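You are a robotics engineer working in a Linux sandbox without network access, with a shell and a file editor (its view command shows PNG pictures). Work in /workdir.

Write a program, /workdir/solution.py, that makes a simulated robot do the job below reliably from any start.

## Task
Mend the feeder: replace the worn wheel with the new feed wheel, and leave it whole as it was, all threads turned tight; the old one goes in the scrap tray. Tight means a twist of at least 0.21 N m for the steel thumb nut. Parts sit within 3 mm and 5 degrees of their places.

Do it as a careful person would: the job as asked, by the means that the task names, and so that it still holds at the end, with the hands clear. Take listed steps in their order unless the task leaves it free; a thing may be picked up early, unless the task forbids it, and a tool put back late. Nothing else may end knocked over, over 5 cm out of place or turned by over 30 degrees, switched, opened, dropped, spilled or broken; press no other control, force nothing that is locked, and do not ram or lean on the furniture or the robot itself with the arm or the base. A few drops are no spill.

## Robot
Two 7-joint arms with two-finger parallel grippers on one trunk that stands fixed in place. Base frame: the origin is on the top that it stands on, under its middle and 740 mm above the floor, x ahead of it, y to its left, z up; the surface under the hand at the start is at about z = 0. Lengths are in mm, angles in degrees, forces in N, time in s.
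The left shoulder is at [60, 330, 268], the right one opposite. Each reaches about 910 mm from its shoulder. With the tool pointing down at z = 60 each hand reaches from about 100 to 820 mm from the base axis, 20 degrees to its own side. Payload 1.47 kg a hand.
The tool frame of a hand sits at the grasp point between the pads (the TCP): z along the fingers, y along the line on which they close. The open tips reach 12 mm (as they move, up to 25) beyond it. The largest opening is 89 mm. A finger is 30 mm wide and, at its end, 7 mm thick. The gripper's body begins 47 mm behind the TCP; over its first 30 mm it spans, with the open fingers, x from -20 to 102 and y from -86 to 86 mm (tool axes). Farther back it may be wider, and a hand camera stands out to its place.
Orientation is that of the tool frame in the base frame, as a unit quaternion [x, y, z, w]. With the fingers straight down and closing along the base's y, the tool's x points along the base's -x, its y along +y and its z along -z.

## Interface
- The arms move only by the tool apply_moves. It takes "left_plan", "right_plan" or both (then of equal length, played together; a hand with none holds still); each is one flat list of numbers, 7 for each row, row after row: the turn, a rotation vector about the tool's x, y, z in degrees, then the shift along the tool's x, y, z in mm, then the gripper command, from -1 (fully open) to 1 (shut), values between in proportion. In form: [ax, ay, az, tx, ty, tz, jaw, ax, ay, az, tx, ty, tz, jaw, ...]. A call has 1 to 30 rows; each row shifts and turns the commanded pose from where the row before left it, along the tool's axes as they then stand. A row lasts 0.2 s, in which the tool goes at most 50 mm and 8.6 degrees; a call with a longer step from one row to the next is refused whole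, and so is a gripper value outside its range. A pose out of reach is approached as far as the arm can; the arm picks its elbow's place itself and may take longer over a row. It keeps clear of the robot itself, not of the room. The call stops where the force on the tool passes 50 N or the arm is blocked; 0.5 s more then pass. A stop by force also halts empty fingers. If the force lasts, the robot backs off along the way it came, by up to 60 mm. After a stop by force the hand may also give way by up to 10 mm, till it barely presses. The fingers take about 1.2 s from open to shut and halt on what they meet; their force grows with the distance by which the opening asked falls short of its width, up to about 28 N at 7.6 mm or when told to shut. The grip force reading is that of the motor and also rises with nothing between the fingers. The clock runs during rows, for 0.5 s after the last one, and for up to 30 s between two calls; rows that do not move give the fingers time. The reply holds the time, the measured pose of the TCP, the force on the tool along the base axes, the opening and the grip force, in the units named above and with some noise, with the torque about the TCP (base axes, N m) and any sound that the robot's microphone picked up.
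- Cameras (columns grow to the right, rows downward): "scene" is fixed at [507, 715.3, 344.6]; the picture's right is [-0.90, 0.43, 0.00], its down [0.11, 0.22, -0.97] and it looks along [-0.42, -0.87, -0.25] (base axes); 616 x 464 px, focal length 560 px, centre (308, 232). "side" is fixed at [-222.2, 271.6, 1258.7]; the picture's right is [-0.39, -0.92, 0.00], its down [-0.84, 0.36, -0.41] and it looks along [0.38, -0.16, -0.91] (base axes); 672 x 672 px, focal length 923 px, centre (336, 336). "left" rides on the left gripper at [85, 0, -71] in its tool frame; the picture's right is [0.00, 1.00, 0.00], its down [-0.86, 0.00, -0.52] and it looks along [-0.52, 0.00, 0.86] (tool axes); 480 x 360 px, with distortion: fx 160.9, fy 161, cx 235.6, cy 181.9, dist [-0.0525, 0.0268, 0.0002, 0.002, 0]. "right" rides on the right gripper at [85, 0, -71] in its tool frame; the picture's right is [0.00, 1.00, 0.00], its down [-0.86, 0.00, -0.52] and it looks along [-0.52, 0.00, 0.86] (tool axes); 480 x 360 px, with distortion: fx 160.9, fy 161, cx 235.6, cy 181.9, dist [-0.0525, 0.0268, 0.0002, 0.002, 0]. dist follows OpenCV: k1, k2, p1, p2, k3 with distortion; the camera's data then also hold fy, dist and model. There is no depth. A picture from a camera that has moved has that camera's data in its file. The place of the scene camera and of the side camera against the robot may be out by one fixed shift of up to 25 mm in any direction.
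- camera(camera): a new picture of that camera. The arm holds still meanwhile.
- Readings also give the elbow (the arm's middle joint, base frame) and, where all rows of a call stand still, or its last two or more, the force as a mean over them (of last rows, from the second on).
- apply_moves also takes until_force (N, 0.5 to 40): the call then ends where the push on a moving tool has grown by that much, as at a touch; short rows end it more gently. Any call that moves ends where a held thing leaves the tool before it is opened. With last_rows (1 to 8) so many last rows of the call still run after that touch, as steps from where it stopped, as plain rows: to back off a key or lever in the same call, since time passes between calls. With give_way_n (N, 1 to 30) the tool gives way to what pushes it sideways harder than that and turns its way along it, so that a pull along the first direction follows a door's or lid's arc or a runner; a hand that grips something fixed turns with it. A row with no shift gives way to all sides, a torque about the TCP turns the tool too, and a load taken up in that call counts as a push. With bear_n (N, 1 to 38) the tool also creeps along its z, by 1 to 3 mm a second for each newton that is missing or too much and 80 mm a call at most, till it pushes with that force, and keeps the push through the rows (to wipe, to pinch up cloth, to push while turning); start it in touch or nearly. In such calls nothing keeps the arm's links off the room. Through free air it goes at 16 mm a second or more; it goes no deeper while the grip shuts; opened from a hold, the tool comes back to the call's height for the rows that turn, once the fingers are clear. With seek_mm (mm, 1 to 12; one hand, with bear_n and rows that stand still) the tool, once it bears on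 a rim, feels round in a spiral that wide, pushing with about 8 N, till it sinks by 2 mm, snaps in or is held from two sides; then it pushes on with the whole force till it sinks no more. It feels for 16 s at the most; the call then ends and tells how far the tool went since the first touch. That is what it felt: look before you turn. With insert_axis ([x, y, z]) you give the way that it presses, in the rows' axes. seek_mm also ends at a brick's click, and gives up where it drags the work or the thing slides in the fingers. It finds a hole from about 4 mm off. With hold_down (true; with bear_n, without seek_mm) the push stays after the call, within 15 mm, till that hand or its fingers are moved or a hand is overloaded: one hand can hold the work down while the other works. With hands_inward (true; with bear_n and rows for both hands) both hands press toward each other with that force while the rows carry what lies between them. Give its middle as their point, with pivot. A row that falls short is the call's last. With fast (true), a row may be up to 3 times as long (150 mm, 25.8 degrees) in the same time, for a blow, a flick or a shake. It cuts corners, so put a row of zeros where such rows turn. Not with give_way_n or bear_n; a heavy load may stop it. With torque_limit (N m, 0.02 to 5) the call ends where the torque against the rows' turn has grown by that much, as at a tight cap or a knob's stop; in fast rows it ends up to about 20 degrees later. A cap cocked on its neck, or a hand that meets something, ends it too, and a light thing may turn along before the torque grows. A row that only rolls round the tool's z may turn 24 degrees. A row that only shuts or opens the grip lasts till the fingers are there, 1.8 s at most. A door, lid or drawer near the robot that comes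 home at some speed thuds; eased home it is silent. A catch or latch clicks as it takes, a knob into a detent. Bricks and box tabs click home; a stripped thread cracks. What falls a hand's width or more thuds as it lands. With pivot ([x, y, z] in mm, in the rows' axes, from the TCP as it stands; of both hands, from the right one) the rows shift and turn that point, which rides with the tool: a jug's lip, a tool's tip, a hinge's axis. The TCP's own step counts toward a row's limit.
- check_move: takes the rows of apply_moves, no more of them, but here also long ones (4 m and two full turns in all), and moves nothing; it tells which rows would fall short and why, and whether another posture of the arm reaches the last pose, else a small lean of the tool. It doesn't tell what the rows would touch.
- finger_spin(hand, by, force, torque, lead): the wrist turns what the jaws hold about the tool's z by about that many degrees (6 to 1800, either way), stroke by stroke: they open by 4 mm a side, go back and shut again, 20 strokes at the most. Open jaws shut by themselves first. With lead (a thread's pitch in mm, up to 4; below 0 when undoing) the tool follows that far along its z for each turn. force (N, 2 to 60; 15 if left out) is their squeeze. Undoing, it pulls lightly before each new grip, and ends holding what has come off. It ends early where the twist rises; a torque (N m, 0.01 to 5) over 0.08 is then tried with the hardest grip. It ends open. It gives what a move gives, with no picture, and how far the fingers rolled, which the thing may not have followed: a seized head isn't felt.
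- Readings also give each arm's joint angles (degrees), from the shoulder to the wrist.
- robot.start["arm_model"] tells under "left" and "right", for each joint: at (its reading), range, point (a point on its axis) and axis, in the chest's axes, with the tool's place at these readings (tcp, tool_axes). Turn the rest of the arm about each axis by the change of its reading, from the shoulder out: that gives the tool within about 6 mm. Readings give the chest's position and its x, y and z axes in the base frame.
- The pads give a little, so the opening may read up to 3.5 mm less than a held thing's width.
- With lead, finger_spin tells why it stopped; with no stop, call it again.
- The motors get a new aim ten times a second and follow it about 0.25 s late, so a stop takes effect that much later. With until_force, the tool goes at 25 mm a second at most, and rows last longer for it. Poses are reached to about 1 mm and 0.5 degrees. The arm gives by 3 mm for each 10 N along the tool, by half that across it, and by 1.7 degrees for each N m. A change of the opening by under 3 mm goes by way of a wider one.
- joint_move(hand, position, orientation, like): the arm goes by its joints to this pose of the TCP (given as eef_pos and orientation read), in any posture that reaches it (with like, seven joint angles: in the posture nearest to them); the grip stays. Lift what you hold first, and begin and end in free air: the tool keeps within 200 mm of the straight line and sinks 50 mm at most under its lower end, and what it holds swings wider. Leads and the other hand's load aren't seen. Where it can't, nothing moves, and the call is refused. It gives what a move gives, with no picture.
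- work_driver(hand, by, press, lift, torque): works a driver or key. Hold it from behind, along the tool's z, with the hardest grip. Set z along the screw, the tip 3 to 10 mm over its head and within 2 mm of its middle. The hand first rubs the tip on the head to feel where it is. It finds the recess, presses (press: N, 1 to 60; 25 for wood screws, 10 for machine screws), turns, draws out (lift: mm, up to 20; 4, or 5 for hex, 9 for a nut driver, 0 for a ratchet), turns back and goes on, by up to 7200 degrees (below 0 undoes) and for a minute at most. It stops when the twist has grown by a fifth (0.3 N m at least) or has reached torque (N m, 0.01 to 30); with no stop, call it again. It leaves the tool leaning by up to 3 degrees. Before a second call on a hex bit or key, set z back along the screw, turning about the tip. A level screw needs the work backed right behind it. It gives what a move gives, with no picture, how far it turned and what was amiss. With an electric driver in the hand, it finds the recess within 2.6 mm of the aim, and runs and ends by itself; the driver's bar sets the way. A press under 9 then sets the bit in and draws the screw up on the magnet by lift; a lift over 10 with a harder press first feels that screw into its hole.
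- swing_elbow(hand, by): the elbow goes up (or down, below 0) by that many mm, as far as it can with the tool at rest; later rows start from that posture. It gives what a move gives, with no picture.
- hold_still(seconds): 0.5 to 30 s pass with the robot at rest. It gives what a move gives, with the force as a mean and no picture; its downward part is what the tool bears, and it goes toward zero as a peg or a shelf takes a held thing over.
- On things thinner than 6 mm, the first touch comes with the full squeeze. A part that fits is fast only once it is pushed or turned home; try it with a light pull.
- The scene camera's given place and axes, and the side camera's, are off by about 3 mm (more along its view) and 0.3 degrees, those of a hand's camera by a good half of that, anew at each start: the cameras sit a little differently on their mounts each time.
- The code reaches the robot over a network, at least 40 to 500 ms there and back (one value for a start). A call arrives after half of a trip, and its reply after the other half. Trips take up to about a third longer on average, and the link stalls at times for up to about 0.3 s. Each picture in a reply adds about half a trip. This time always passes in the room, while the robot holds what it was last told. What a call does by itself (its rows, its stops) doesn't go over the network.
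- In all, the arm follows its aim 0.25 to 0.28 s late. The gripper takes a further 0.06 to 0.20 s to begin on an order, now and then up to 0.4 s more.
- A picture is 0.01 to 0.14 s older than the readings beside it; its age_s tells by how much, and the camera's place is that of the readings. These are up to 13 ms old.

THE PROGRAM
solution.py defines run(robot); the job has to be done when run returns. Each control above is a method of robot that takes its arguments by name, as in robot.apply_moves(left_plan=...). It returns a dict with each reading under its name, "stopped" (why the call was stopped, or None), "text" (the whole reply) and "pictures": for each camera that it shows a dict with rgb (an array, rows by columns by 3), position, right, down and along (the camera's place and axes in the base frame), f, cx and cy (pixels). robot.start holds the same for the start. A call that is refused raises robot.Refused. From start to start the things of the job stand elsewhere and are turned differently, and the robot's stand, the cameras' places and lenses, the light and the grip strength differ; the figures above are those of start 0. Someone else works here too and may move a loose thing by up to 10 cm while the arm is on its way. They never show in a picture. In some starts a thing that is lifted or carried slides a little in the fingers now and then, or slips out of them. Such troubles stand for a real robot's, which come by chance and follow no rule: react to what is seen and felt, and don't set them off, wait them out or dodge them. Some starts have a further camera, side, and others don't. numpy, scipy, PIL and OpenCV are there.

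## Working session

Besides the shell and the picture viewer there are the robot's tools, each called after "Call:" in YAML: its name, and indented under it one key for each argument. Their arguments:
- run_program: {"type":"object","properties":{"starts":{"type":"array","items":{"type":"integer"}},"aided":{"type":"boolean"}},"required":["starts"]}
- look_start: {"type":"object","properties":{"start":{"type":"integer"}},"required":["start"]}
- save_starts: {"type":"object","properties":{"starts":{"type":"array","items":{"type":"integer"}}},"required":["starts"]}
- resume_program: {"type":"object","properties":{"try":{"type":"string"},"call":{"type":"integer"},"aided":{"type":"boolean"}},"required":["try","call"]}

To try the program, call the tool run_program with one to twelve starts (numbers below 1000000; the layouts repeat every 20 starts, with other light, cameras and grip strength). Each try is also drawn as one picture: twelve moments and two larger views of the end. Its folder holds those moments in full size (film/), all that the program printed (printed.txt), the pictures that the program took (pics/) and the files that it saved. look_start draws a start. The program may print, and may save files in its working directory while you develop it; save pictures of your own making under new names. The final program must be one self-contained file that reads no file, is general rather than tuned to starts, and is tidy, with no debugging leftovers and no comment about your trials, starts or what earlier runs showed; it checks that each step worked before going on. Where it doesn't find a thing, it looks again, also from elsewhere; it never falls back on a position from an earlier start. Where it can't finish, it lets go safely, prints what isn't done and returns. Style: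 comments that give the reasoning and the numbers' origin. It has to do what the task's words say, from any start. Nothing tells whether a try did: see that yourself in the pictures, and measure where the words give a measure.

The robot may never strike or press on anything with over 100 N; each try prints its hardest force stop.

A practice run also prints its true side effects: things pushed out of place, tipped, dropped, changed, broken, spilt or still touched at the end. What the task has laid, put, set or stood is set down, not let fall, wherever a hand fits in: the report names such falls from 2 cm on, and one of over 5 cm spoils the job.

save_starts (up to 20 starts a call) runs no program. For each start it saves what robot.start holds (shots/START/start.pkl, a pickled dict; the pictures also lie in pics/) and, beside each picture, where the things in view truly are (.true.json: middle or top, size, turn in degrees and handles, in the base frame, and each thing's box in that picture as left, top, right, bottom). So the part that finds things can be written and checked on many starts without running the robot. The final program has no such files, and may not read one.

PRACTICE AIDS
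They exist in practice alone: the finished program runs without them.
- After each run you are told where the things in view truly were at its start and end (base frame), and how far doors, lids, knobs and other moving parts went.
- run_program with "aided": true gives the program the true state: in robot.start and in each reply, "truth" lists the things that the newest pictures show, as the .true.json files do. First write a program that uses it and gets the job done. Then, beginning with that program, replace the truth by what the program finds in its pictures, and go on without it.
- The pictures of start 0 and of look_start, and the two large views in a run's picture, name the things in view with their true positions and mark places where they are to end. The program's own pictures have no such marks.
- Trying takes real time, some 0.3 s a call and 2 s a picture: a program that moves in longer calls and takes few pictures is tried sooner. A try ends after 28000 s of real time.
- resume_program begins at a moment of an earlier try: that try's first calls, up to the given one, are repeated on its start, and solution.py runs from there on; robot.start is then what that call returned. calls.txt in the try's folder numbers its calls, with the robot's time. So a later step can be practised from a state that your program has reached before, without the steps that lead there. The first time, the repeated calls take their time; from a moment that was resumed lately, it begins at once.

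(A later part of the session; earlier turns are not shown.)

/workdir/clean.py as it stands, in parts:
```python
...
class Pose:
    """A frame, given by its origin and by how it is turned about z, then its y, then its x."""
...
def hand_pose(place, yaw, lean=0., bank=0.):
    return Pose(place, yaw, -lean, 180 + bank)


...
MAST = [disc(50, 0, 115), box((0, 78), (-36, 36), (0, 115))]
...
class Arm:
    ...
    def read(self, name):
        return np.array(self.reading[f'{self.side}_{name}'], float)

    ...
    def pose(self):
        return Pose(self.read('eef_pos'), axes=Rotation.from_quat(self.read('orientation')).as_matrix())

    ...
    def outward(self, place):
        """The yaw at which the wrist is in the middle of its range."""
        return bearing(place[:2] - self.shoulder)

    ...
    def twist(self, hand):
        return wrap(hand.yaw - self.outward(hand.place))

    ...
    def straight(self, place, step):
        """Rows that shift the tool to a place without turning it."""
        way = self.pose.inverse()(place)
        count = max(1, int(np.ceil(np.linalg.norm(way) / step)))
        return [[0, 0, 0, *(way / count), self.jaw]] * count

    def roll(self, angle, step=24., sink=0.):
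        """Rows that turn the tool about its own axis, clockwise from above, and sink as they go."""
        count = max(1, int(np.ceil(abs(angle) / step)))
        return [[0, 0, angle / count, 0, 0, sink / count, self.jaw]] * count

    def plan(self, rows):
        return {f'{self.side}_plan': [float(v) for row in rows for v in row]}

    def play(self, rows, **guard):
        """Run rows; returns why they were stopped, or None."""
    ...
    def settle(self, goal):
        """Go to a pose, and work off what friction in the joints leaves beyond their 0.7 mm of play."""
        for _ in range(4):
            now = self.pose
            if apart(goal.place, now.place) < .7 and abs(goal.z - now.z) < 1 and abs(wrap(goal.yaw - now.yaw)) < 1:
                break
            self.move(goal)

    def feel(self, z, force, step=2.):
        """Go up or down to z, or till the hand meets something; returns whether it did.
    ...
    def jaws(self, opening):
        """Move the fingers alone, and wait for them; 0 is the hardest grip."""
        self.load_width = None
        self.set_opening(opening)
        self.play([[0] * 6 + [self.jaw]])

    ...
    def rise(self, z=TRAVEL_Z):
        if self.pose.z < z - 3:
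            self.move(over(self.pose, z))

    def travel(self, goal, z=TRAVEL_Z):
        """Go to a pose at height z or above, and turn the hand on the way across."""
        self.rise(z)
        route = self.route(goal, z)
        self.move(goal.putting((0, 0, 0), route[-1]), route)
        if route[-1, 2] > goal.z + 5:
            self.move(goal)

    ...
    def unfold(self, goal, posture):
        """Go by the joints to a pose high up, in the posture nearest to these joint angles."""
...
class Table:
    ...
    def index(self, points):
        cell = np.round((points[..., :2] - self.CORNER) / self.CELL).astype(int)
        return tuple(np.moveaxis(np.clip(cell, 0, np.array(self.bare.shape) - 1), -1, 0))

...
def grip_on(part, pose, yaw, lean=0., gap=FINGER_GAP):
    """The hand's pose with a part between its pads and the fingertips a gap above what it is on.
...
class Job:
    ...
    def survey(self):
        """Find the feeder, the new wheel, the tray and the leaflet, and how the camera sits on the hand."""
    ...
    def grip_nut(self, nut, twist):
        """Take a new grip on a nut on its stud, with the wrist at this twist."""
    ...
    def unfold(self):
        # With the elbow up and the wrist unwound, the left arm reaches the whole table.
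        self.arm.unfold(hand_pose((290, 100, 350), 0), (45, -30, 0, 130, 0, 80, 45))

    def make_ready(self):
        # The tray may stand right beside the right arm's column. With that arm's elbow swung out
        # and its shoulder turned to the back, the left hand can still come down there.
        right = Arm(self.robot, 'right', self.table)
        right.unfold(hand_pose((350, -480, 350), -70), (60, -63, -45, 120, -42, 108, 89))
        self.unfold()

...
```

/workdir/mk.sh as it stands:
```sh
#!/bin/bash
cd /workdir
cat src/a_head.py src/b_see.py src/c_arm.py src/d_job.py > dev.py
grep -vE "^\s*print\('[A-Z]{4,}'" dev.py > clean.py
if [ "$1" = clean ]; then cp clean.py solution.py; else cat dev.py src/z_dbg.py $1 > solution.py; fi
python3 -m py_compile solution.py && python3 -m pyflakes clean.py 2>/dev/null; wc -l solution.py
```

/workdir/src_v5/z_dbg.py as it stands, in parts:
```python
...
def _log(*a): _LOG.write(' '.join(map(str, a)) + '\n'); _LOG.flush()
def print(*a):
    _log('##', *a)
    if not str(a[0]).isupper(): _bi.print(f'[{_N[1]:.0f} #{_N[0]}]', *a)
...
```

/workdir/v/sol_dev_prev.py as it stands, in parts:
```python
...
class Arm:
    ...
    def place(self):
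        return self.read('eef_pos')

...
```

```bash
cd /workdir && cat > v/p.py <<'EOF'


def _run(robot):
    job = Job(robot); job.make_ready(); arm = job.arm
    for xy in (162, 252), (162, 302), (212, 302), (162, 8), (112, 152), (112, 202):
        for bias in 0, 1:
            job.unfold()
            yaw = arm.outward(np.array(xy, float))
            try:
                arm.travel(hand_pose((*xy, 170), yaw))
                if bias:
                    arm.reading = robot.swing_elbow(hand='left', by=-60)
                arm.settle(hand_pose((*xy, 140), yaw))
                arm.feel(118, 7, 3)
                t = []
                for tw in 120, -120, 120, -120:
                    arm.play(arm.roll(arm.twist(arm.pose) - tw)); t.append((round(arm.twist(arm.pose)), round(np.linalg.norm(arm.pose.place - (*xy, 118)), 1)))
                print('ok', xy, bias, t, arm.read('joint angles').round())
            except Mishap as e:
                print('no', xy, bias, e, arm.pose.place, arm.read('joint angles').round())
                print(robot.check_move(**arm.plan(arm.straight([*xy, 118], 200)))['text'][:600])
            arm.play(arm.straight([*arm.pose.place[:2], 180], 20))
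EOF
./mk.sh v/p.py
```

```text
1672 solution.py
```

Call:
run_program:
  starts: [8]

```text
start 8: the program ran to its end; ended at 254 s after 149 calls; force stops 0; side effects: none; picture: runs/039_start8/film.png
truly, at the start (base frame, mm): feeder cover middle [343.0, 80.0, 98.0], turned -90.0 degrees; feed wheel middle [183.0, 1.0, 9.0], turned -23.0 degrees; pinch roller middle [373.0, 80.0, 57.0], turned -90.0 degrees; steel thumb nut middle [312.0, 152.0, 97.0], turned -90.0 degrees; steel thumb nut middle [312.0, 8.0, 97.0], turned -90.0 degrees; worn wheel middle [320.0, 80.0, 57.0], turned -90.0 degrees; scrap tray top [178.0, -112.0, 4.0], turned 179.0 degrees; leaflet middle [595.0, 55.0, 133.0], turned -83.0 degrees; scrap tray middle [178.0, -112.0, 14.0], turned 179.0 degrees
truly, at the end (base frame, mm): feeder cover middle [343.0, 80.0, 98.0], turned -90.0 degrees; feed wheel middle [183.0, 1.0, 9.0], turned -23.0 degrees; pinch roller middle [373.0, 80.0, 57.0], turned -90.0 degrees; steel thumb nut middle [312.0, 152.0, 97.0], turned -90.0 degrees; steel thumb nut middle [312.0, 8.0, 97.0], turned -90.0 degrees; worn wheel middle [320.0, 80.0, 57.0], turned -90.0 degrees; scrap tray top [178.0, -112.0, 4.0], turned 179.0 degrees; scrap tray middle [178.0, -112.0, 14.0], turned 179.0 degrees
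grees; another posture of the arm reaches the last pose)
[36 #25] no (162, 252) 1 the left arm did not get to [162. 252. 118.]: it fell short [162.1 252.3 140.5] [ 20. -92.  18. 181.  18.  91. -18.]
[36 #26] left hand would fall short: row 1 (row 1: the arm would meet the robot's body; short by 22.0 mm and 0.0 degrees; another posture of the arm reaches the last pose)
[44 #32] no (162, 302) 0 the left arm did not get to [162. 302. 170.]: it fell short [163.1 301.5 233. ] [ 40. -89. -11. 165. -11. 104.  22.]
[44 #33] left hand would fall short: row 1 (row 1: the arm would meet the robot's body; short by 114.0 mm and 0.0 degrees; no clear posture reaches the last pose from here; it does with the tool turned by [-7.0, 13.0, 0.0] degrees about the base axes)
[52 #39] no (162, 302) 1 the left arm did not get to [162. 302. 170.]: it fell short [160.3 302.5 233.8] [ 40. -90. -11. 165. -11. 104.  22.]
[52 #40] left hand would fall short: row 1 (row 1: the arm would meet the robot's body; short by 115.0 mm and 0.0 degrees; no clear posture reaches the last pose from here; it does with the tool turned by [-7.0, 13.0, 0.0] degrees about the base axes)
[75 #53] ok (212, 302) 0 [(120, np.float64(0.5)), (-121, np.float64(0.7)), (84, np.float64(1.0)), (-120, np.float64(1.2))] [  59. -103.  -53.  178.  -53.  104.  -74.]
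[100 #66] ok (212, 302) 1 [(121, np.float64(1.9)), (-121, np.float64(1.0)), (81, np.float64(1.0)), (-121, np.float64(1.0))] [  61. -103.  -52.  177.  -53.  105.  -73.]
[125 #79] ok (162, 8) 0 [(121, np.float64(1.6)), (-121, np.float64(1.9)), (121, np.float64(0.9)), (-121, np.float64(1.6))] [  80.  -16.   -8.  153.   -3.   43. -118.]
[152 #93] ok (162, 8) 1 [(120, np.float64(1.7)), (-121, np.float64(1.7)), (121, np.float64(1.3)), (-121, np.float64(1.6))] [  25.  -22.   49.  152.   24.   46. -139.]
[180 #108] ok (112, 152) 0 [(120, np.float64(1.3)), (-121, np.float64(0.7)), (121, np.float64(1.2)), (-121, np.float64(1.4))] [  92.  -63.  -24.  178.  -23.   65. -103.]
[208 #122] ok (112, 152) 1 [(120, np.float64(0.6)), (-121, np.float64(0.9)), (121, np.float64(0.8)), (-121, np.float64(1.1))] [  88.  -62.  -19.  178.  -18.   64. -107.]
[230 #134] ok (112, 202) 0 [(64, np.float64(3.1)), (-60, np.float64(3.1)), (64, np.float64(3.4)), (-60, np.float64(2.8))] [ 110. -106.  -47.  180.  -47.  106.  -17.]
[253 #148] ok (112, 202) 1 [(66, np.float64(1.3)), (-62, np.float64(1.1)), (65, np.float64(1.8)), (-61, np.float64(1.5))] [ 110. -105.  -47.  180.  -47.  105.  -18.]
```

```bash
cd /workdir && cp good_v5.py solution.py; cat z1.py; python3 z1.py 2>&1 | tail -150 | cut -c1-170
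```

```text
import glob,re,ast,numpy as np
rows=[]
for f in sorted(glob.glob('runs/0[12]*/log.txt')):
    L=open(f).read().split('\n'); pend=False; feeder=None; drop=''
    for l in L:
        if ' PIC ' in l and '[(' in l:
            try: T=ast.literal_eval(l[l.index('[('):])
            except Exception: continue
            if feeder is None:
                c=[t for t in T if t[0]==' cover' and t[3]>90]
                if c: feeder=np.array(c[0][1:3])
        if l.startswith('## DROP'): drop='inj'
        if 'slipped in the fingers' in l: pend=True
        m=re.match(r'## LOCATE ([a-z ]*?) \[([-0-9. ]*)\] (-?\d+) \S+ ([0-9.]+)$',l)
        if pend and m and float(m[4])>.4 and feeder is not None:
            p=np.array(m[2].split(),float); rows.append((f[5:-8],m[1][-6:],p,p[:2]-feeder,int(m[3]),drop)); pend=False; drop=''
        if pend and ('nowhere' in l): rows.append((f[5:-8],l[15:40],None,None,None,drop)); pend=False; drop=''
for kind in 'mb nut','collar',' wheel','cover':
    R=[r for r in rows if r[1]==kind]; print(kind,len(R))
    print('; '.join('%s%s %d,%d,%d t%d f(%d,%d)%s%s'%(r[0][1:3],r[0][9:],*r[2],r[4],*r[3],' COL' if np.hypot(*(r[2][:2]-(60,330)))<130 else '',' MAST' if np.hypot(*(r[2][:2]-(20,0)))<120 else '') for r in R))
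print([r[:2] for r in rows if r[2] is None])
mb nut 22
2560 319,134,9 t90 f(126,4); 2563 189,-45,5 t180 f(46,-175); 2563 190,-94,11 t0 f(47,-224); 2571 54,101,5 t180 f(-288,21) MAST; 2571 185,179,11 t0 f(-157,99); 2571 226,-2
collar 10
2563 258,288,9 t90 f(115,158); 2574 242,182,51 t0 f(-50,-47); 2576 319,180,74 t0 f(-23,0); 2577 454,255,8 t0 f(111,125); 2680 172,114,75 t90 f(-20,-15); 2694 376,612,-2 t
 wheel 21
2563 245,56,16 t22 f(102,-73); 2571 220,-113,24 t90 f(-122,-193); 2571 465,225,15 t19 f(122,145); 2571 489,257,15 t19 f(146,177); 2571 491,264,9 t0 f(148,184); 2574 359,5
cover 15
2563 142,130,85 t0 f(0,0); 2563 327,442,2 t0 f(184,312); 2571 343,79,85 t0 f(0,0); 2576 349,410,2 t0 f(6,230); 2680 200,134,94 t10 f(7,4); 2680 257,447,2 t0 f(64,317); 26
[('022_start68', ' worn wheel is nowhere to'), ('026_start93', ' first thumb nut is nowhe')]
```

```bash
cd /workdir && cat > z1.py <<'EOF'
import glob,re,ast,numpy as np,collections
# where slipped parts truly came to rest (aided logs)
rows=[]
for f in sorted(glob.glob('runs/0[0-9]*/log.txt')):
    L=open(f).read().split('\n'); pend=None; feeder=None; drop=''; last=''
    for l in L:
        if ' PIC ' in l and '[(' in l and feeder is None:
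            try: T=ast.literal_eval(l[l.index('[('):])
            except Exception: continue
            c=[t for t in T if t[0]==' cover' and t[3]>90]
            if c: feeder=np.array(c[0][1:3])
        if l.startswith('## DROP'): drop='inj'
        if 'slipped in the fingers' in l:
            pend=last
        m=re.match(r'\d+ \[[\d.]+\] (\S+) \[([^\]]*)\]',l)
        if m: last=(m[1],m[2])
        m=re.match(r'## LOCATE ([a-z ]*?) \[([-0-9. ]*)\] (-?\d+) \S+ ([0-9.]+)$',l)
        if pend and m and float(m[4])>.4 and feeder is not None:
            p=np.array(m[2].split(),float); rows.append((f[5:-8],m[1][-6:],p,p[:2]-feeder,int(m[3]),drop,pend)); pend=None; drop=''
for kind in 'mb nut','collar',' wheel','cover':
    R=[r for r in rows if r[1]==kind]; print(kind,len(R),'natural',sum(r[5]=='' for r in R))
    for r in R:
        if r[5]=='' or kind=='mb nut': print('  ',r[0],r[5],'%d,%d,%d t%d f(%d,%d)%s%s'%(*r[2],r[4],*r[3],' COL' if np.hypot(*(r[2][:2]-(60,330)))<130 else '',' MAST' if np.hypot(*(r[2][:2]-(20,0)))<120 else ''),'from',r[6][1],r[6][0].split('>')[0])
EOF
python3 z1.py; echo; for f in runs/0*/log.txt; do n=$(grep -c "slipped in the" $f); d=$(grep -c "## DROP" $f); m=$(grep -c "is mended" $f); x=$(grep -c "Not done" $f); [ $m = 1 -o $x = 1 ] && echo -n "${f:5:3}/${f:14:-8}:$((n-d))+$d$([ $x = 1 ] && echo FAIL) "; done
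```

```text
mb nut 29 natural 11
   025_start60 inj 319,134,9 t90 f(126,4) from 199.1, -41.3, 170.4 take_off
   025_start63 inj 189,-45,5 t180 f(46,-175) from 229.7, -25.0, 169.7 take_off
   025_start63 inj 190,-94,11 t0 f(47,-224) from 246.4, -83.1, 170.4 screw_on
   025_start71 inj 54,101,5 t180 f(-288,21) MAST from 259.9, 42.0, 169.5 take_off
   025_start71  185,179,11 t0 f(-157,99) from 172.4, 58.5, 169.4 take_off
   025_start71 inj 226,-28,11 t0 f(-116,-108) from 271.4, 119.2, 169.4 take_off
   025_start73 inj 132,-23,11 t0 f(-60,-153) MAST from 193.0, -20.4, 169.4 take_off
   025_start73 inj 262,177,26 t101 f(69,47) from 175.1, 117.3, 170.2 take_off
   025_start74 inj 306,416,11 t0 f(13,186) from 320.1, 422.8, 45.8 take_off
   025_start76 inj 98,265,11 t0 f(-244,85) COL from 262.4, 126.4, 170.9 take_off
   025_start76 inj -37,64,5 t180 f(-380,-115) MAST from 257.7, 209.3, 170.2 take_off
   025_start77 inj 371,256,12 t90 f(28,126) from 350.2, 289.4, 35.7 take_off
   025_start77  485,102,13 t50 f(142,-27) from 350.2, -42.4, 169.8 screw_on
   026_start80 inj 176,199,102 t180 f(-16,69) from 162.3, 202.5, 136.7 screw_on
   026_start91 inj 94,400,5 t180 f(-248,320) COL from 309.8, 197.1, 136.3 screw_on
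   027_start100  202,-56,11 t0 f(9,-186) from 201.0, -39.6, 59.0 take_off
   027_start100  106,255,12 t90 f(-86,125) COL from 273.8, 304.7, 108.5 take_off
   027_start101  159,72,12 t90 f(-133,-107) from 259.8, 5.4, 136.7 take_off
   027_start104  251,319,5 t180 f(-41,189) from 275.9, 305.7, 137.2 screw_on
   027_start104  465,296,13 t50 f(172,166) from 338.0, 299.6, 170.0 screw_on
   027_start111  248,-40,13 t50 f(-94,-120) from 219.8, 18.6, 136.4 take_off
   029_start114  175,50,5 t180 f(-117,-179) from 305.7, 63.6, 137.2 screw_on
   033_start130 inj 245,302,13 t50 f(-47,122) from 275.0, 381.5, 136.8 screw_on
   033_start130  480,564,5 t180 f(187,384) from 342.4, 455.6, 170.8 screw_on
   033_start131 inj 470,-96,12 t90 f(127,-176) from 313.9, 8.9, 134.3 screw_on
   033_start132 inj 336,33,13 t50 f(93,-146) from 321.6, 19.3, 136.6 screw_on
   033_start133 inj 156,2,12 t90 f(-36,-127) from 182.3, 30.2, 137.3 screw_on
   033_start133 inj 231,446,11 t0 f(38,316) from 273.6, 318.9, 137.0 screw_on
   035_start203  112,57,106 t1 f(-30,-72) MAST from 119.8, 58.3, 137.3 take_off
collar 21 natural 1
   026_start96  319,180,74 t0 f(-23,0) from 319.9, 179.8, 137.2 take_off
 wheel 30 natural 9
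   025_start71  465,225,15 t19 f(122,145) from 476.6, 225.1, 127.9 put_on
   025_start71  489,257,15 t19 f(146,177) from 493.8, 265.9, 135.3 put_on
   025_start71  491,264,9 t0 f(148,184) from 493.3, 273.8, 80.7 put_on
   025_start76  315,12,9 t0 f(-27,-167) from 303.3, -93.3, 169.6 scrap
   026_start94  389,56,9 t0 f(96,-173) from 331.8, 165.0, 164.4 put_on
   027_start103  183,-45,9 t0 f(40,-175) from 177.4, 50.2, 138.0 put_on
   027_start106  199,-42,9 t0 f(-43,-222) from 196.8, -24.5, 137.4 scrap
   027_start108  320,79,57 t0 f(-22,0) from 320.7, 79.3, 119.3 scrap
   029_start113  202,-48,18 t163 f(9,-178) from 209.7, -25.1, 137.6 put_on
cover 24 natural 7
   025_start71  343,79,85 t0 f(0,0) from 347.5, 79.0, 147.5 take_off
   026_start80  257,447,2 t0 f(64,317) from 246.5, 442.1, 170.8 put_on
   027_start102  227,461,2 t0 f(34,331) from 226.5, 462.0, 170.5 put_on
   027_start102  227,457,2 t0 f(34,327) from 227.1, 463.6, 170.2 put_on
   027_start108  397,353,2 t0 f(54,273) from 394.8, 355.6, 167.6 put_on
   029_start115  378,375,2 t0 f(85,245) from 376.8, 378.6, 170.8 put_on
   029_start115  377,379,2 t0 f(84,249) from 379.0, 379.6, 161.3 put_on

014/20:0+0 014/23:0+0FAIL 014/29:0+0 014/33:0+0FAIL 018/41:0+0FAIL 018/42:0+0 018/43:0+0 018/44:0+0 018/46:0+0FAIL 018/48:0+0 018/53:0+0FAIL 018/54:0+0FAIL 021/43:0+0FAIL 021/46:1+0FAIL 021/53:0+0FAIL 021/54:0+0 022/61:-11+11 022/62:-3+3 022/64:-3+6 022/68:-8+10 023/43:0+0 023/45:0+0 023/46:1+0 023/47:0+0 023/49:1+0 023/50:0+0 023/51:0+0 023/52:0+0 023/53:0+0FAIL 023/55:0+0 023/56:3+0FAIL 023/57:3+0FAIL 025/60:0+1FAIL 025/63:0+6 025/66:0+1FAIL 025/71:5+3FAIL 025/73:0+2FAIL 025/74:0+3FAIL 025/76:1+5FAIL 025/77:1+3FAIL 026/80:1+5 026/83:0+1FAIL 026/86:0+1FAIL 026/91:0+3FAIL 026/93:0+3FAIL 026/94:1+2FAIL 026/96:1+3 026/97:0+3FAIL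 027/100:2+0FAIL 027/101:1+0 027/102:2+0 027/103:1+0 027/104:2+0FAIL 027/105:0+0 027/106:1+0 027/107:0+0 027/108:2+0 027/109:0+0 027/110:0+0 027/111:1+0 029/112:0+0 029/113:1+0 029/114:1+0 029/115:2+0 029/116:0+0 029/117:0+0 029/118:0+0 029/119:0+0 029/120:0+0 029/122:0+0 029/123:0+0 029/126:0+0 033/130:1+5 033/131:0+6 033/132:0+6 033/133:0+4 033/134:0+1 033/135:0+4FAIL 033/136:0+4 033/137:0+4FAIL 035/203:1+0 035/205:0+0 035/206:0+0 035/226:0+0 
```

```bash
cd /workdir && grep -ho "'heard': '[^']*'" runs/0[23]*/log.txt | sort | uniq -c; python3 - <<'EOF'
import glob,re,numpy as np
B=[];M=[];N=[]
for f in sorted(glob.glob('runs/0*/log.txt')):
    if int(f[5:8])<27: continue
    t=open(f).read()
    for m in re.finditer(r'## TWISTS \[([^\]]*)\] (\S+)',t):
        a=np.array(m[1].split(),float); B.append(float(m[2])); M.append(a.max()); N.append(len(a))
B=np.array(B); print(len(B), np.sort(B).round(3)); print(np.sort(M).round(2)); print(np.bincount(N))
EOF
grep -h "## TWISTS" runs/035*/log.txt | cut -c1-250; grep -h "## TURNS" runs/02[79]*/log.txt runs/03*/log.txt | awk '{printf "%.2f ", $3}'
```

```text
     45 'heard': 'thud'
64 [0.26  0.278 0.28  0.29  0.292 0.305 0.308 0.315 0.32  0.325 0.328 0.348
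 0.348 0.355 0.355 0.36  0.365 0.365 0.37  0.375 0.375 0.385 0.385 0.388
 0.39  0.392 0.395 0.395 0.395 0.398 0.4   0.41  0.415 0.418 0.418 0.418
 0.42  0.425 0.425 0.428 0.43  0.43  0.432 0.433 0.442 0.445 0.445 0.448
 0.448 0.452 0.452 0.458 0.458 0.46  0.462 0.467 0.47  0.477 0.478 0.48
 0.482 0.492 0.495 0.503]
[0.32 0.34 0.36 0.36 0.37 0.38 0.39 0.39 0.39 0.39 0.4  0.4  0.4  0.43
 0.43 0.44 0.44 0.44 0.46 0.46 0.46 0.46 0.46 0.46 0.46 0.47 0.47 0.47
 0.47 0.48 0.48 0.5  0.5  0.5  0.5  0.51 0.51 0.51 0.52 0.52 0.53 0.53
 0.55 0.55 0.56 0.56 0.56 0.56 0.56 0.57 0.57 0.57 0.57 0.57 0.57 0.58
 0.58 0.59 0.59 0.59 0.6  0.62 0.62 0.62]
[ 0  0  0  0  0  0  0  0  0  0  0  0  0  0  0  0  0  0  0  0  0  0  0  0
  0  0  0 63  0  0  0  0  0  0  0  1]
## TWISTS [ 0.16  0.08  0.03 -0.01 -0.06  0.26  0.36  0.32  0.42  0.4   0.33  0.21  0.24  0.21  0.2   0.18  0.02  0.06 -0.03 -0.03  0.26  0.6   0.47  0.39  0.37  0.35  0.25] 0.4575
## TWISTS [ 0.23  0.44  0.42  0.16  0.31  0.29  0.22  0.13 -0.01  0.02 -0.02 -0.07  0.18  0.48  0.59  0.42  0.42  0.29  0.25  0.19  0.21  0.22  0.12  0.    0.06 -0.08  0.21] 0.4774999999999999
## TWISTS [ 0.06  0.07 -0.02 -0.02  0.33  0.4   0.35  0.31  0.29  0.26  0.2   0.19  0.14  0.11  0.06 -0.12 -0.05  0.27  0.31  0.35  0.37  0.28  0.25  0.16  0.15  0.13  0.08] 0.34750000000000003
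## TWISTS [ 0.08  0.05  0.01 -0.06  0.14  0.31  0.39  0.39  0.33  0.3   0.27  0.26  0.21  0.14  0.11  0.14  0.09  0.   -0.02 -0.02  0.35  0.3   0.3   0.27  0.23  0.23  0.22] 0.355
## TWISTS [ 0.35  0.35  0.31  0.26  0.27  0.22  0.19  0.17  0.1   0.01 -0.01 -0.09  0.33  0.54  0.57  0.45  0.41  0.34  0.37  0.23  0.23  0.17  0.14  0.05  0.   -0.09  0.1 ] 0.49249999999999994
## TWISTS [ 0.18  0.19 -0.12  0.1   0.06  0.    0.09  0.3   0.62  0.46  0.34  0.29  0.27  0.31  0.21  0.18  0.05  0.06 -0.06 -0.06  0.24  0.48  0.44  0.38  0.39  0.28  0.32] 0.43
## TWISTS [ 0.    0.1   0.01  0.   -0.14  0.12  0.33  0.38  0.4   0.35  0.33  0.25  0.19  0.15  0.14  0.07  0.04 -0.01 -0.14  0.03  0.35  0.3   0.39  0.26  0.31  0.27  0.21] 0.365
## TWISTS [ 0.26  0.16  0.14  0.16 -0.06  0.06 -0.04 -0.09  0.12  0.34  0.35  0.48  0.56  0.34  0.32  0.25  0.27  0.22  0.07  0.09  0.05 -0.01 -0.05 -0.15  0.27  0.5   0.39] 0.43250000000000005
0.44 0.07 0.41 0.49 0.46 0.30 0.50 0.27 0.06 0.15 0.43 0.50 0.27 0.45 0.43 0.06 0.10 0.31 0.19 0.40 0.41 0.43 0.40 0.35 0.44 0.36 0.40 0.44 0.39 0.48 0.36 0.37 0.45 0.42 0.35 0.31 0.16 0.09 0.06 0.35 0.22 0.25 0.21 0.41 0.35 0.14 0.31 0.45 0.40 0.44 0.44 0.22 0.45 0.44 0.40 0.46 0.45 0.44 0.39 0.48 0.44 0.36 0.43 0.30 0.27 
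```

```bash
cd /workdir && cat > v/p.py <<'EOF'


_see = Job.see
def _see2(job, part, view, reach):
    if part is job.wheel: part.pose = Pose((0, 0, 0)); return True
    return _see(job, part, view, reach)
Job.see = _see2
def _run(robot):
    job = Job(robot); job.make_ready(); job.survey(); arm = job.arm
    for nut in job.nuts:
        job.grip_nut(nut, -60); t = []
        for _ in range(40):
            arm.play(arm.roll(-2.5)); t.append(arm.read('wrist_torque')[2])
        print('undo', np.round(t, 2))
        arm.jaws(nut.opening); arm.rise()
EOF
./mk.sh v/p.py; tail -3 runs/034_start210/calls.txt
```

```text
1665 solution.py
528 820.9 s apply_moves
529 823.0 s apply_moves
530 824.1 s apply_moves
```

Call:
resume_program:
  try: "034_start210"
  call: 530

```text
start 210: the program ran to its end; ended at 959 s after 120 calls; force stops 0; side effects: none; picture: runs/040_start210/film.png
truly, at the start (base frame, mm): feeder cover middle [293.0, 180.0, 98.0], turned -90.0 degrees; feed wheel middle [282.0, -15.0, 9.0], turned 134.0 degrees; pinch roller middle [323.0, 180.0, 57.0], turned -90.0 degrees; steel thumb nut middle [262.0, 252.0, 97.0], turned -90.0 degrees; steel thumb nut middle [262.0, 108.0, 97.0], turned -90.0 degrees; worn wheel middle [270.0, 180.0, 57.0], turned -90.0 degrees; scrap tray top [136.0, -136.0, 4.0], turned -87.0 degrees; leaflet middle [533.0, 237.0, 133.0], turned -86.0 degrees
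truly, at the end (base frame, mm): feeder cover middle [293.0, 179.0, 97.0], turned -90.0 degrees; feed wheel middle [270.0, 180.0, 57.0], turned -150.0 degrees; pinch roller middle [323.0, 180.0, 57.0], turned -90.0 degrees; steel thumb nut middle [262.0, 252.0, 97.0], turned 86.0 degrees; steel thumb nut middle [262.0, 108.0, 97.0], turned 148.0 degrees; worn wheel middle [136.0, -135.0, 13.0], turned -117.0 degrees; scrap tray top [136.0, -136.0, 4.0], turned -87.0 degrees; leaflet middle [533.0, 237.0, 133.0], turned -86.0 degrees; scrap tray middle [136.0, -136.0, 14.0], turned -87.0 degrees
[903 #68] undo [-0.34 -0.44 -0.26 -0.25 -0.19 -0.04 -0.02 -0.15 -0.06 -0.03 -0.06 -0.05  0.   -0.03 -0.01  0.   -0.05 -0.02 -0.03 -0.02 -0.03  0.01 -0.03 -0.01  0.02 -0.03 -0.03 -0.01 -0.05  0.   -0.04 -0.03 -0.06 -0.02 -0.01 -0.01 -0.04 -0.02 -0.06 -0.01]
[955 #118] undo [-0.22 -0.2  -0.15  0.03 -0.1  -0.09 -0.07  0.01 -0.03  0.14  0.1  -0.06 -0.27 -0.42 -0.35 -0.36 -0.19 -0.14 -0.01 -0.14 -0.05 -0.02 -0.08 -0.01  0.05 -0.03  0.02 -0.02 -0.04  0.03 -0.05 -0.03  0.    0.01 -0.01 -0.03  0.    0.   -0.02 -0.01]
```

Call:
resume_program:
  try: "034_start210"
  call: 1

```text
start 210: the program ran to its end; ended at 148 s after 125 calls; force stops 0; side effects: none; picture: runs/041_start210/film.png
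truly, at the start (base frame, mm): feeder cover middle [293.0, 180.0, 98.0], turned -90.0 degrees; feed wheel middle [282.0, -15.0, 9.0], turned 134.0 degrees; pinch roller middle [323.0, 180.0, 57.0], turned -90.0 degrees; steel thumb nut middle [262.0, 252.0, 97.0], turned -90.0 degrees; steel thumb nut middle [262.0, 108.0, 97.0], turned -90.0 degrees; worn wheel middle [270.0, 180.0, 57.0], turned -90.0 degrees; scrap tray top [136.0, -136.0, 4.0], turned -87.0 degrees; leaflet middle [533.0, 237.0, 133.0], turned -86.0 degrees
truly, at the end (base frame, mm): feeder cover middle [293.0, 180.0, 97.0], turned -90.0 degrees; feed wheel middle [282.0, -15.0, 9.0], turned 134.0 degrees; pinch roller middle [323.0, 180.0, 57.0], turned -90.0 degrees; steel thumb nut middle [262.0, 252.0, 97.0], turned -3.0 degrees; steel thumb nut middle [262.0, 108.0, 97.0], turned 14.0 degrees; worn wheel middle [270.0, 180.0, 57.0], turned -90.0 degrees; scrap tray top [136.0, -136.0, 4.0], turned -87.0 degrees; leaflet middle [533.0, 237.0, 133.0], turned -86.0 degrees; scrap tray middle [136.0, -136.0, 14.0], turned -87.0 degrees
[90 #70] undo [-0.05  0.03  0.01 -0.02 -0.01 -0.02 -0.03  0.01 -0.03 -0.03 -0.02 -0.05 -0.02 -0.04 -0.06  0.02 -0.03 -0.01 -0.01 -0.01 -0.01 -0.04 -0.02  0.02  0.   -0.02 -0.02 -0.03 -0.01 -0.03  0.03  0.   -0.04 -0.01 -0.01 -0.01 -0.06 -0.05 -0.02 -0.05]
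[145 #123] undo [ 0.03  0.03  0.03  0.05 -0.01 -0.02 -0.05  0.   -0.05 -0.02 -0.04  0.01 -0.02  0.03  0.03 -0.04  0.    0.04 -0.01 -0.02 -0.01  0.   -0.04 -0.02 -0.05 -0.04 -0.02 -0.01  0.   -0.03 -0.02  0.02 -0.04 -0.04 -0.05 -0.04  0.06 -0.01  0.02  0.06]
```

```bash
cd /workdir && cp good_v5.py solution.py; for f in runs/02[5-9]*/log.txt runs/03*/log.txt; do if grep -q "Not done" $f; then echo "${f:5:-8}: $(grep '## Trouble' $f | tail -1 | cut -c12-90) | $(grep '## LOCATE' $f | tail -1 | cut -c10-80) | $(grep -m1 -o "(' cover', [0-9]*, [0-9]*" $f)"; fi; done
```

```text
025_start60:  the fingers did not close on the first thumb nut. |  first thumb nut [258.    74.16  12.8 ] 90 6 0.45 | (' cover', 193, 130
025_start66:  the fingers did not close on the second thumb nut. |  second thumb nut [366.36 169.26  26.32] 41 -171 0.3 | (' cover', 243, 180
025_start71:  the feed wheel cannot be got to lie as it has to. |  feed wheel [474.44 198.27  14.95] 18 74 0.75 | (' cover', 343, 80
025_start73:  the fingers have no room at the second thumb nut. |  second thumb nut [261.04 196.73  20.41] 97 1 0.44 | (' cover', 193, 130
025_start74:  it found no way there; nothing moved. |  feed wheel [377.13  51.41  14.65] 161 -15 0.68 | (' cover', 293, 230
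025_start76:  the fingers have no room at the first thumb nut. |  first thumb nut [ 99.09 266.01  11.  ] 0 0 0.63 | (' cover', 343, 180
025_start77:  the fingers have no room at the first thumb nut. |  first thumb nut [495.79 111.96  13.02] 50 -30 0.67 | (' cover', 343, 130
026_start83:  the left arm did not get to [440.  74. 170.]: stopped in row 4 (left hand): th |  worn wheel [179.04 -74.91  24.8 ] 90 111 0.28 | (' cover', 143, 130
026_start86:  the fingers did not close on the cover. |  cover [270.2  372.13  24.03] 0 112 0.82 | (' cover', 243, 180
026_start91:  the fingers have no room at the second thumb nut. |  second thumb nut [ 94.73 400.84   5.  ] 180 2 0.54 | (' cover', 343, 80
026_start93:  the left arm did not get to [490. -28.  75.]: stopped in row 3 (left hand): th |  first thumb nut [560.35 265.04  12.8 ] 90 -81 0.33 | (' cover', 193, 130
026_start94:  the fingers did not close on the collar. |  collar [241.88 509.53   0.83] 95 45 0.37 | (' cover', 293, 230
026_start97:  the fingers did not close on the collar. |  collar [383.18   8.62   9.8 ] 90 -179 0.79 | (' cover', 343, 130
027_start100:  the fingers have no room at the second thumb nut. |  second thumb nut [105.42 255.2   12.8 ] 90 -86 0.57 | (' cover', 193, 130
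027_start104:  the left arm did not get to [259. 270. 170.]: stopped in row 17 (left hand): t |  second thumb nut [274.04 291.99  11.  ] 0 0 0.76 | (' cover', 293, 130
033_start135:  the fingers met something beside the cover. |  cover [424.24 326.38   2.  ] 0 0 0.49 | (' cover', 293, 130
033_start137:  the fingers have no room at the collar. |  collar [328.83  89.73  51.5 ] 0 0 0.81 | (' cover', 343, 130
```

```bash
cd /workdir && cat > v/p.py <<'EOF'


def _run(robot):
    job = Job(robot); nut = job.nuts[0]
    left = job.arm; right = Arm(robot, 'right', job.table)
    left.unfold(hand_pose((250, 600, 400), 70), (-20, -30, 0, 130, 0, 80, 0))
    right.reading = left.reading
    right.unfold(hand_pose((290, 50, 350), 60), (90, -10, 0, 110, 0, 80, 0))
    print(right.read('joint angles'), left.read('joint angles'))
    for b in -90, -55, 0, 60:
        for off in 0, 30, -30:
            res = []
            for lean in 15, 30, 45, 58:
                best = None
                for d in 100, 92, 85, 79, 73:
                    pose = Pose([*(np.array((60, 330)) + d * np.array([np.cos(np.radians(b)), np.sin(np.radians(b))])), 0])
                    goal = grip_on(nut, pose, b + 180 + off, lean, 2.5)
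                    pre = goal @ Pose((0, 0, -120))
                    text = robot.check_move(**right.plan(right.rows([right.pose, pre, goal])))['text']
                    if 'fall short' in text and 'another posture' not in text:
                        _log(b, off, lean, d, text[:300]); break
                    best = f"{d}{'*' * ('fall short' in text)}"
                res.append((lean, best))
            print('bearing', b, 'off', off, res)
EOF
./mk.sh v/p.py
```

```text
1674 solution.py
```

Call:
run_program:
  starts: [8]
  aided: true

```text
start 8: the program ran to its end; ended at 15 s after 82 calls; force stops 0; side effects: none; picture: runs/042_start8/film.png
truly, at the start (base frame, mm): feeder cover middle [343.0, 80.0, 98.0], turned -90.0 degrees; feed wheel middle [183.0, 1.0, 9.0], turned -23.0 degrees; pinch roller middle [373.0, 80.0, 57.0], turned -90.0 degrees; steel thumb nut middle [312.0, 152.0, 97.0], turned -90.0 degrees; steel thumb nut middle [312.0, 8.0, 97.0], turned -90.0 degrees; worn wheel middle [320.0, 80.0, 57.0], turned -90.0 degrees; scrap tray top [178.0, -112.0, 4.0], turned 179.0 degrees; leaflet middle [595.0, 55.0, 133.0], turned -83.0 degrees; scrap tray middle [178.0, -112.0, 14.0], turned 179.0 degrees
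truly, at the end (base frame, mm): feeder cover middle [343.0, 80.0, 98.0], turned -90.0 degrees; feed wheel middle [183.0, 1.0, 9.0], turned -23.0 degrees; pinch roller middle [373.0, 80.0, 57.0], turned -90.0 degrees; steel thumb nut middle [312.0, 152.0, 97.0], turned -90.0 degrees; steel thumb nut middle [312.0, 8.0, 97.0], turned -90.0 degrees; worn wheel middle [320.0, 80.0, 57.0], turned -90.0 degrees; scrap tray top [178.0, -112.0, 4.0], turned 179.0 degrees; scrap tray middle [178.0, -112.0, 14.0], turned 179.0 degrees; leaflet middle [595.0, 55.0, 133.0], turned -83.0 degrees
[11 #6] [ 68.8  -6.7  -9.3 104.1  -1.   82.5  -0.2] [-40.4 -27.2 -10.3 113.9  -4.5  92.8  20. ]
[11 #16] bearing -90 off 0 [(15, None), (30, None), (45, '79'), (58, '92')]
[11 #23] bearing -90 off 30 [(15, None), (30, None), (45, '100'), (58, '92')]
[11 #27] bearing -90 off -30 [(15, None), (30, None), (45, None), (58, None)]
[11 #39] bearing -55 off 0 [(15, None), (30, None), (45, '79'), (58, '73')]
[11 #44] bearing -55 off 30 [(15, None), (30, None), (45, None), (58, '100')]
[11 #55] bearing -55 off -30 [(15, None), (30, None), (45, '85'), (58, '79')]
[11 #61] bearing 0 off 0 [(15, None), (30, None), (45, '92*'), (58, None)]
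[11 #65] bearing 0 off 30 [(15, None), (30, None), (45, None), (58, None)]
[11 #70] bearing 0 off -30 [(15, None), (30, None), (45, None), (58, '100')]
[11 #74] bearing 60 off 0 [(15, None), (30, None), (45, None), (58, None)]
[11 #78] bearing 60 off 30 [(15, None), (30, None), (45, None), (58, None)]
[11 #82] bearing 60 off -30 [(15, None), (30, None), (45, None), (58, None)]
```

```bash
cd /workdir && cp good_v5.py solution.py; grep -v "CHK\|##" runs/042_start8/log.txt | tail -48 | cut -c1-210 | awk 'NR%3==0'
```

```text
-90 0 30 100 right hand would fall short: row 1, 2 (row 1: the arm would meet the other arm; short by 91.0 mm and 11.0 degrees; no clear posture reaches the last pose from here; it does with the tool turned by 
-90 30 15 100 right hand would fall short: row 1, 2 (row 1: the arm would meet the other arm; short by 136.0 mm and 25.0 degrees; no clear posture reaches the last pose from here; it does with the tool turned b
-90 30 58 85 right hand would fall short: row 2 (row 2: the arm would meet the robot's body; short by 7.0 mm and 0.0 degrees; no clear posture reaches the last pose from here; it does with the tool turned by [1
-90 -30 45 100 right hand would fall short: row 1, 2 (row 1: the arm would meet the robot's body; short by 71.0 mm and 9.0 degrees; no clear posture reaches the last pose from here; it does with the tool turned
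-55 0 30 100 right hand would fall short: row 1, 2 (row 1: the arm would meet the other arm; short by 54.0 mm and 13.0 degrees; no clear posture reaches the last pose from here; it does with the tool turned by 
-55 30 30 100 right hand would fall short: row 1, 2 (row 1: the arm would meet the other arm; short by 59.0 mm and 19.0 degrees; no clear posture reaches the last pose from here; it does with the tool turned by
-55 -30 15 100 right hand would fall short: row 1, 2 (row 1: the arm would meet the other arm; short by 86.0 mm and 10.0 degrees; no clear posture reaches the last pose from here; it does with the tool turned b
-55 -30 58 73 right hand would fall short: row 2 (row 2: the arm would meet the robot's body; short by 7.0 mm and 0.0 degrees; no clear posture reaches the last pose from here; it does with the tool turned by [
0 0 45 85 right hand would fall short: row 1, 2 (row 1: the arm is stretched; short by 27.0 mm and 9.0 degrees; no clear posture reaches the last pose from here; it does with the tool turned by [11.0, 0.0, -11.
0 30 30 100 right hand would fall short: row 1, 2 (row 1: the arm is stretched; short by 89.0 mm and 34.0 degrees; no clear posture reaches the last pose from here; it does with the tool turned by [22.0, 13.0, 
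0 -30 15 100 right hand would fall short: row 1, 2 (row 1: the arm would meet the other arm; short by 71.0 mm and 19.0 degrees; no clear posture reaches the last pose from here)
0 -30 58 92 right hand would fall short: row 2 (row 2: the arm would meet the robot's body; short by 10.0 mm and 0.0 degrees; no clear posture reaches the last pose from here)
60 0 45 100 right hand would fall short: row 1, 2 (row 1: the arm is stretched; short by 308.0 mm and 106.0 degrees; no clear posture reaches the last pose from here)
60 30 30 100 right hand would fall short: row 1, 2 (row 1: the arm would meet the other arm; short by 319.0 mm and 93.0 degrees; no clear posture reaches the last pose from here)
60 -30 15 100 right hand would fall short: row 1, 2 (row 1: the arm would meet the other arm; short by 188.0 mm and 61.0 degrees; no clear posture reaches the last pose from here)
60 -30 58 100 right hand would fall short: row 1, 2 (row 1: the arm is stretched; short by 208.0 mm and 64.0 degrees; no clear posture reaches the last pose from here)
```

```bash
cd /workdir; ls; cmp solution.py good_v5.py && echo same; wc -l solution.py; awk 'length>120 {print FILENAME": "FNR": "length}' solution.py; cat mk.sh
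```

```text
__pycache__
clean.py
dev.py
e1.py
e10.py
e11.py
e12.py
e13.py
e2.py
e20.py
e21.py
e3.py
e30.py
e31.py
e32.py
e33.py
e4.py
e40.py
e41.py
e42.py
e43.py
e44.py
e45.py
e5.py
e6.py
e7.py
e8.py
e9.py
ed.py
fk.py
fk2.py
fk3.py
fk4.py
good_v5.py
l1.py
l2.py
l3.py
l4.py
lg.sh
lib0.py
lib1.py
mk.sh
mont.py
per.py
pics
pk.py
pr.sh
q1.py
runs
s1.py
shots
solution.py
src
src_v1
src_v2
src_v3
src_v4
src_v5
start0
t1.py
t2.py
t3.py
t4.py
t5.py
t6.py
t7.py
t8.py
tab.py
tb.py
u1.py
u2.py
u3.py
u4.py
u5.py
u6.py
u7.py
v
w1.py
x1.py
x2.py
x3.py
x4.py
x5.py
x6.py
x7.py
y1.py
y2.py
y3.py
y4.py
y5.py
y6.py
y7.py
y8.py
z1.py
z2.py
z3.py
same
1593 solution.py
solution.py: 438: 121
solution.py: 767: 122
#!/bin/bash
cd /workdir
cat src/a_head.py src/b_see.py src/c_arm.py src/d_job.py > dev.py
grep -vE "^\s*print\('[A-Z]{4,}'" dev.py > clean.py
if [ "$1" = clean ]; then cp clean.py solution.py; else cat dev.py src/z_dbg.py $1 > solution.py; fi
python3 -m py_compile solution.py && python3 -m pyflakes clean.py 2>/dev/null; wc -l solution.py
```

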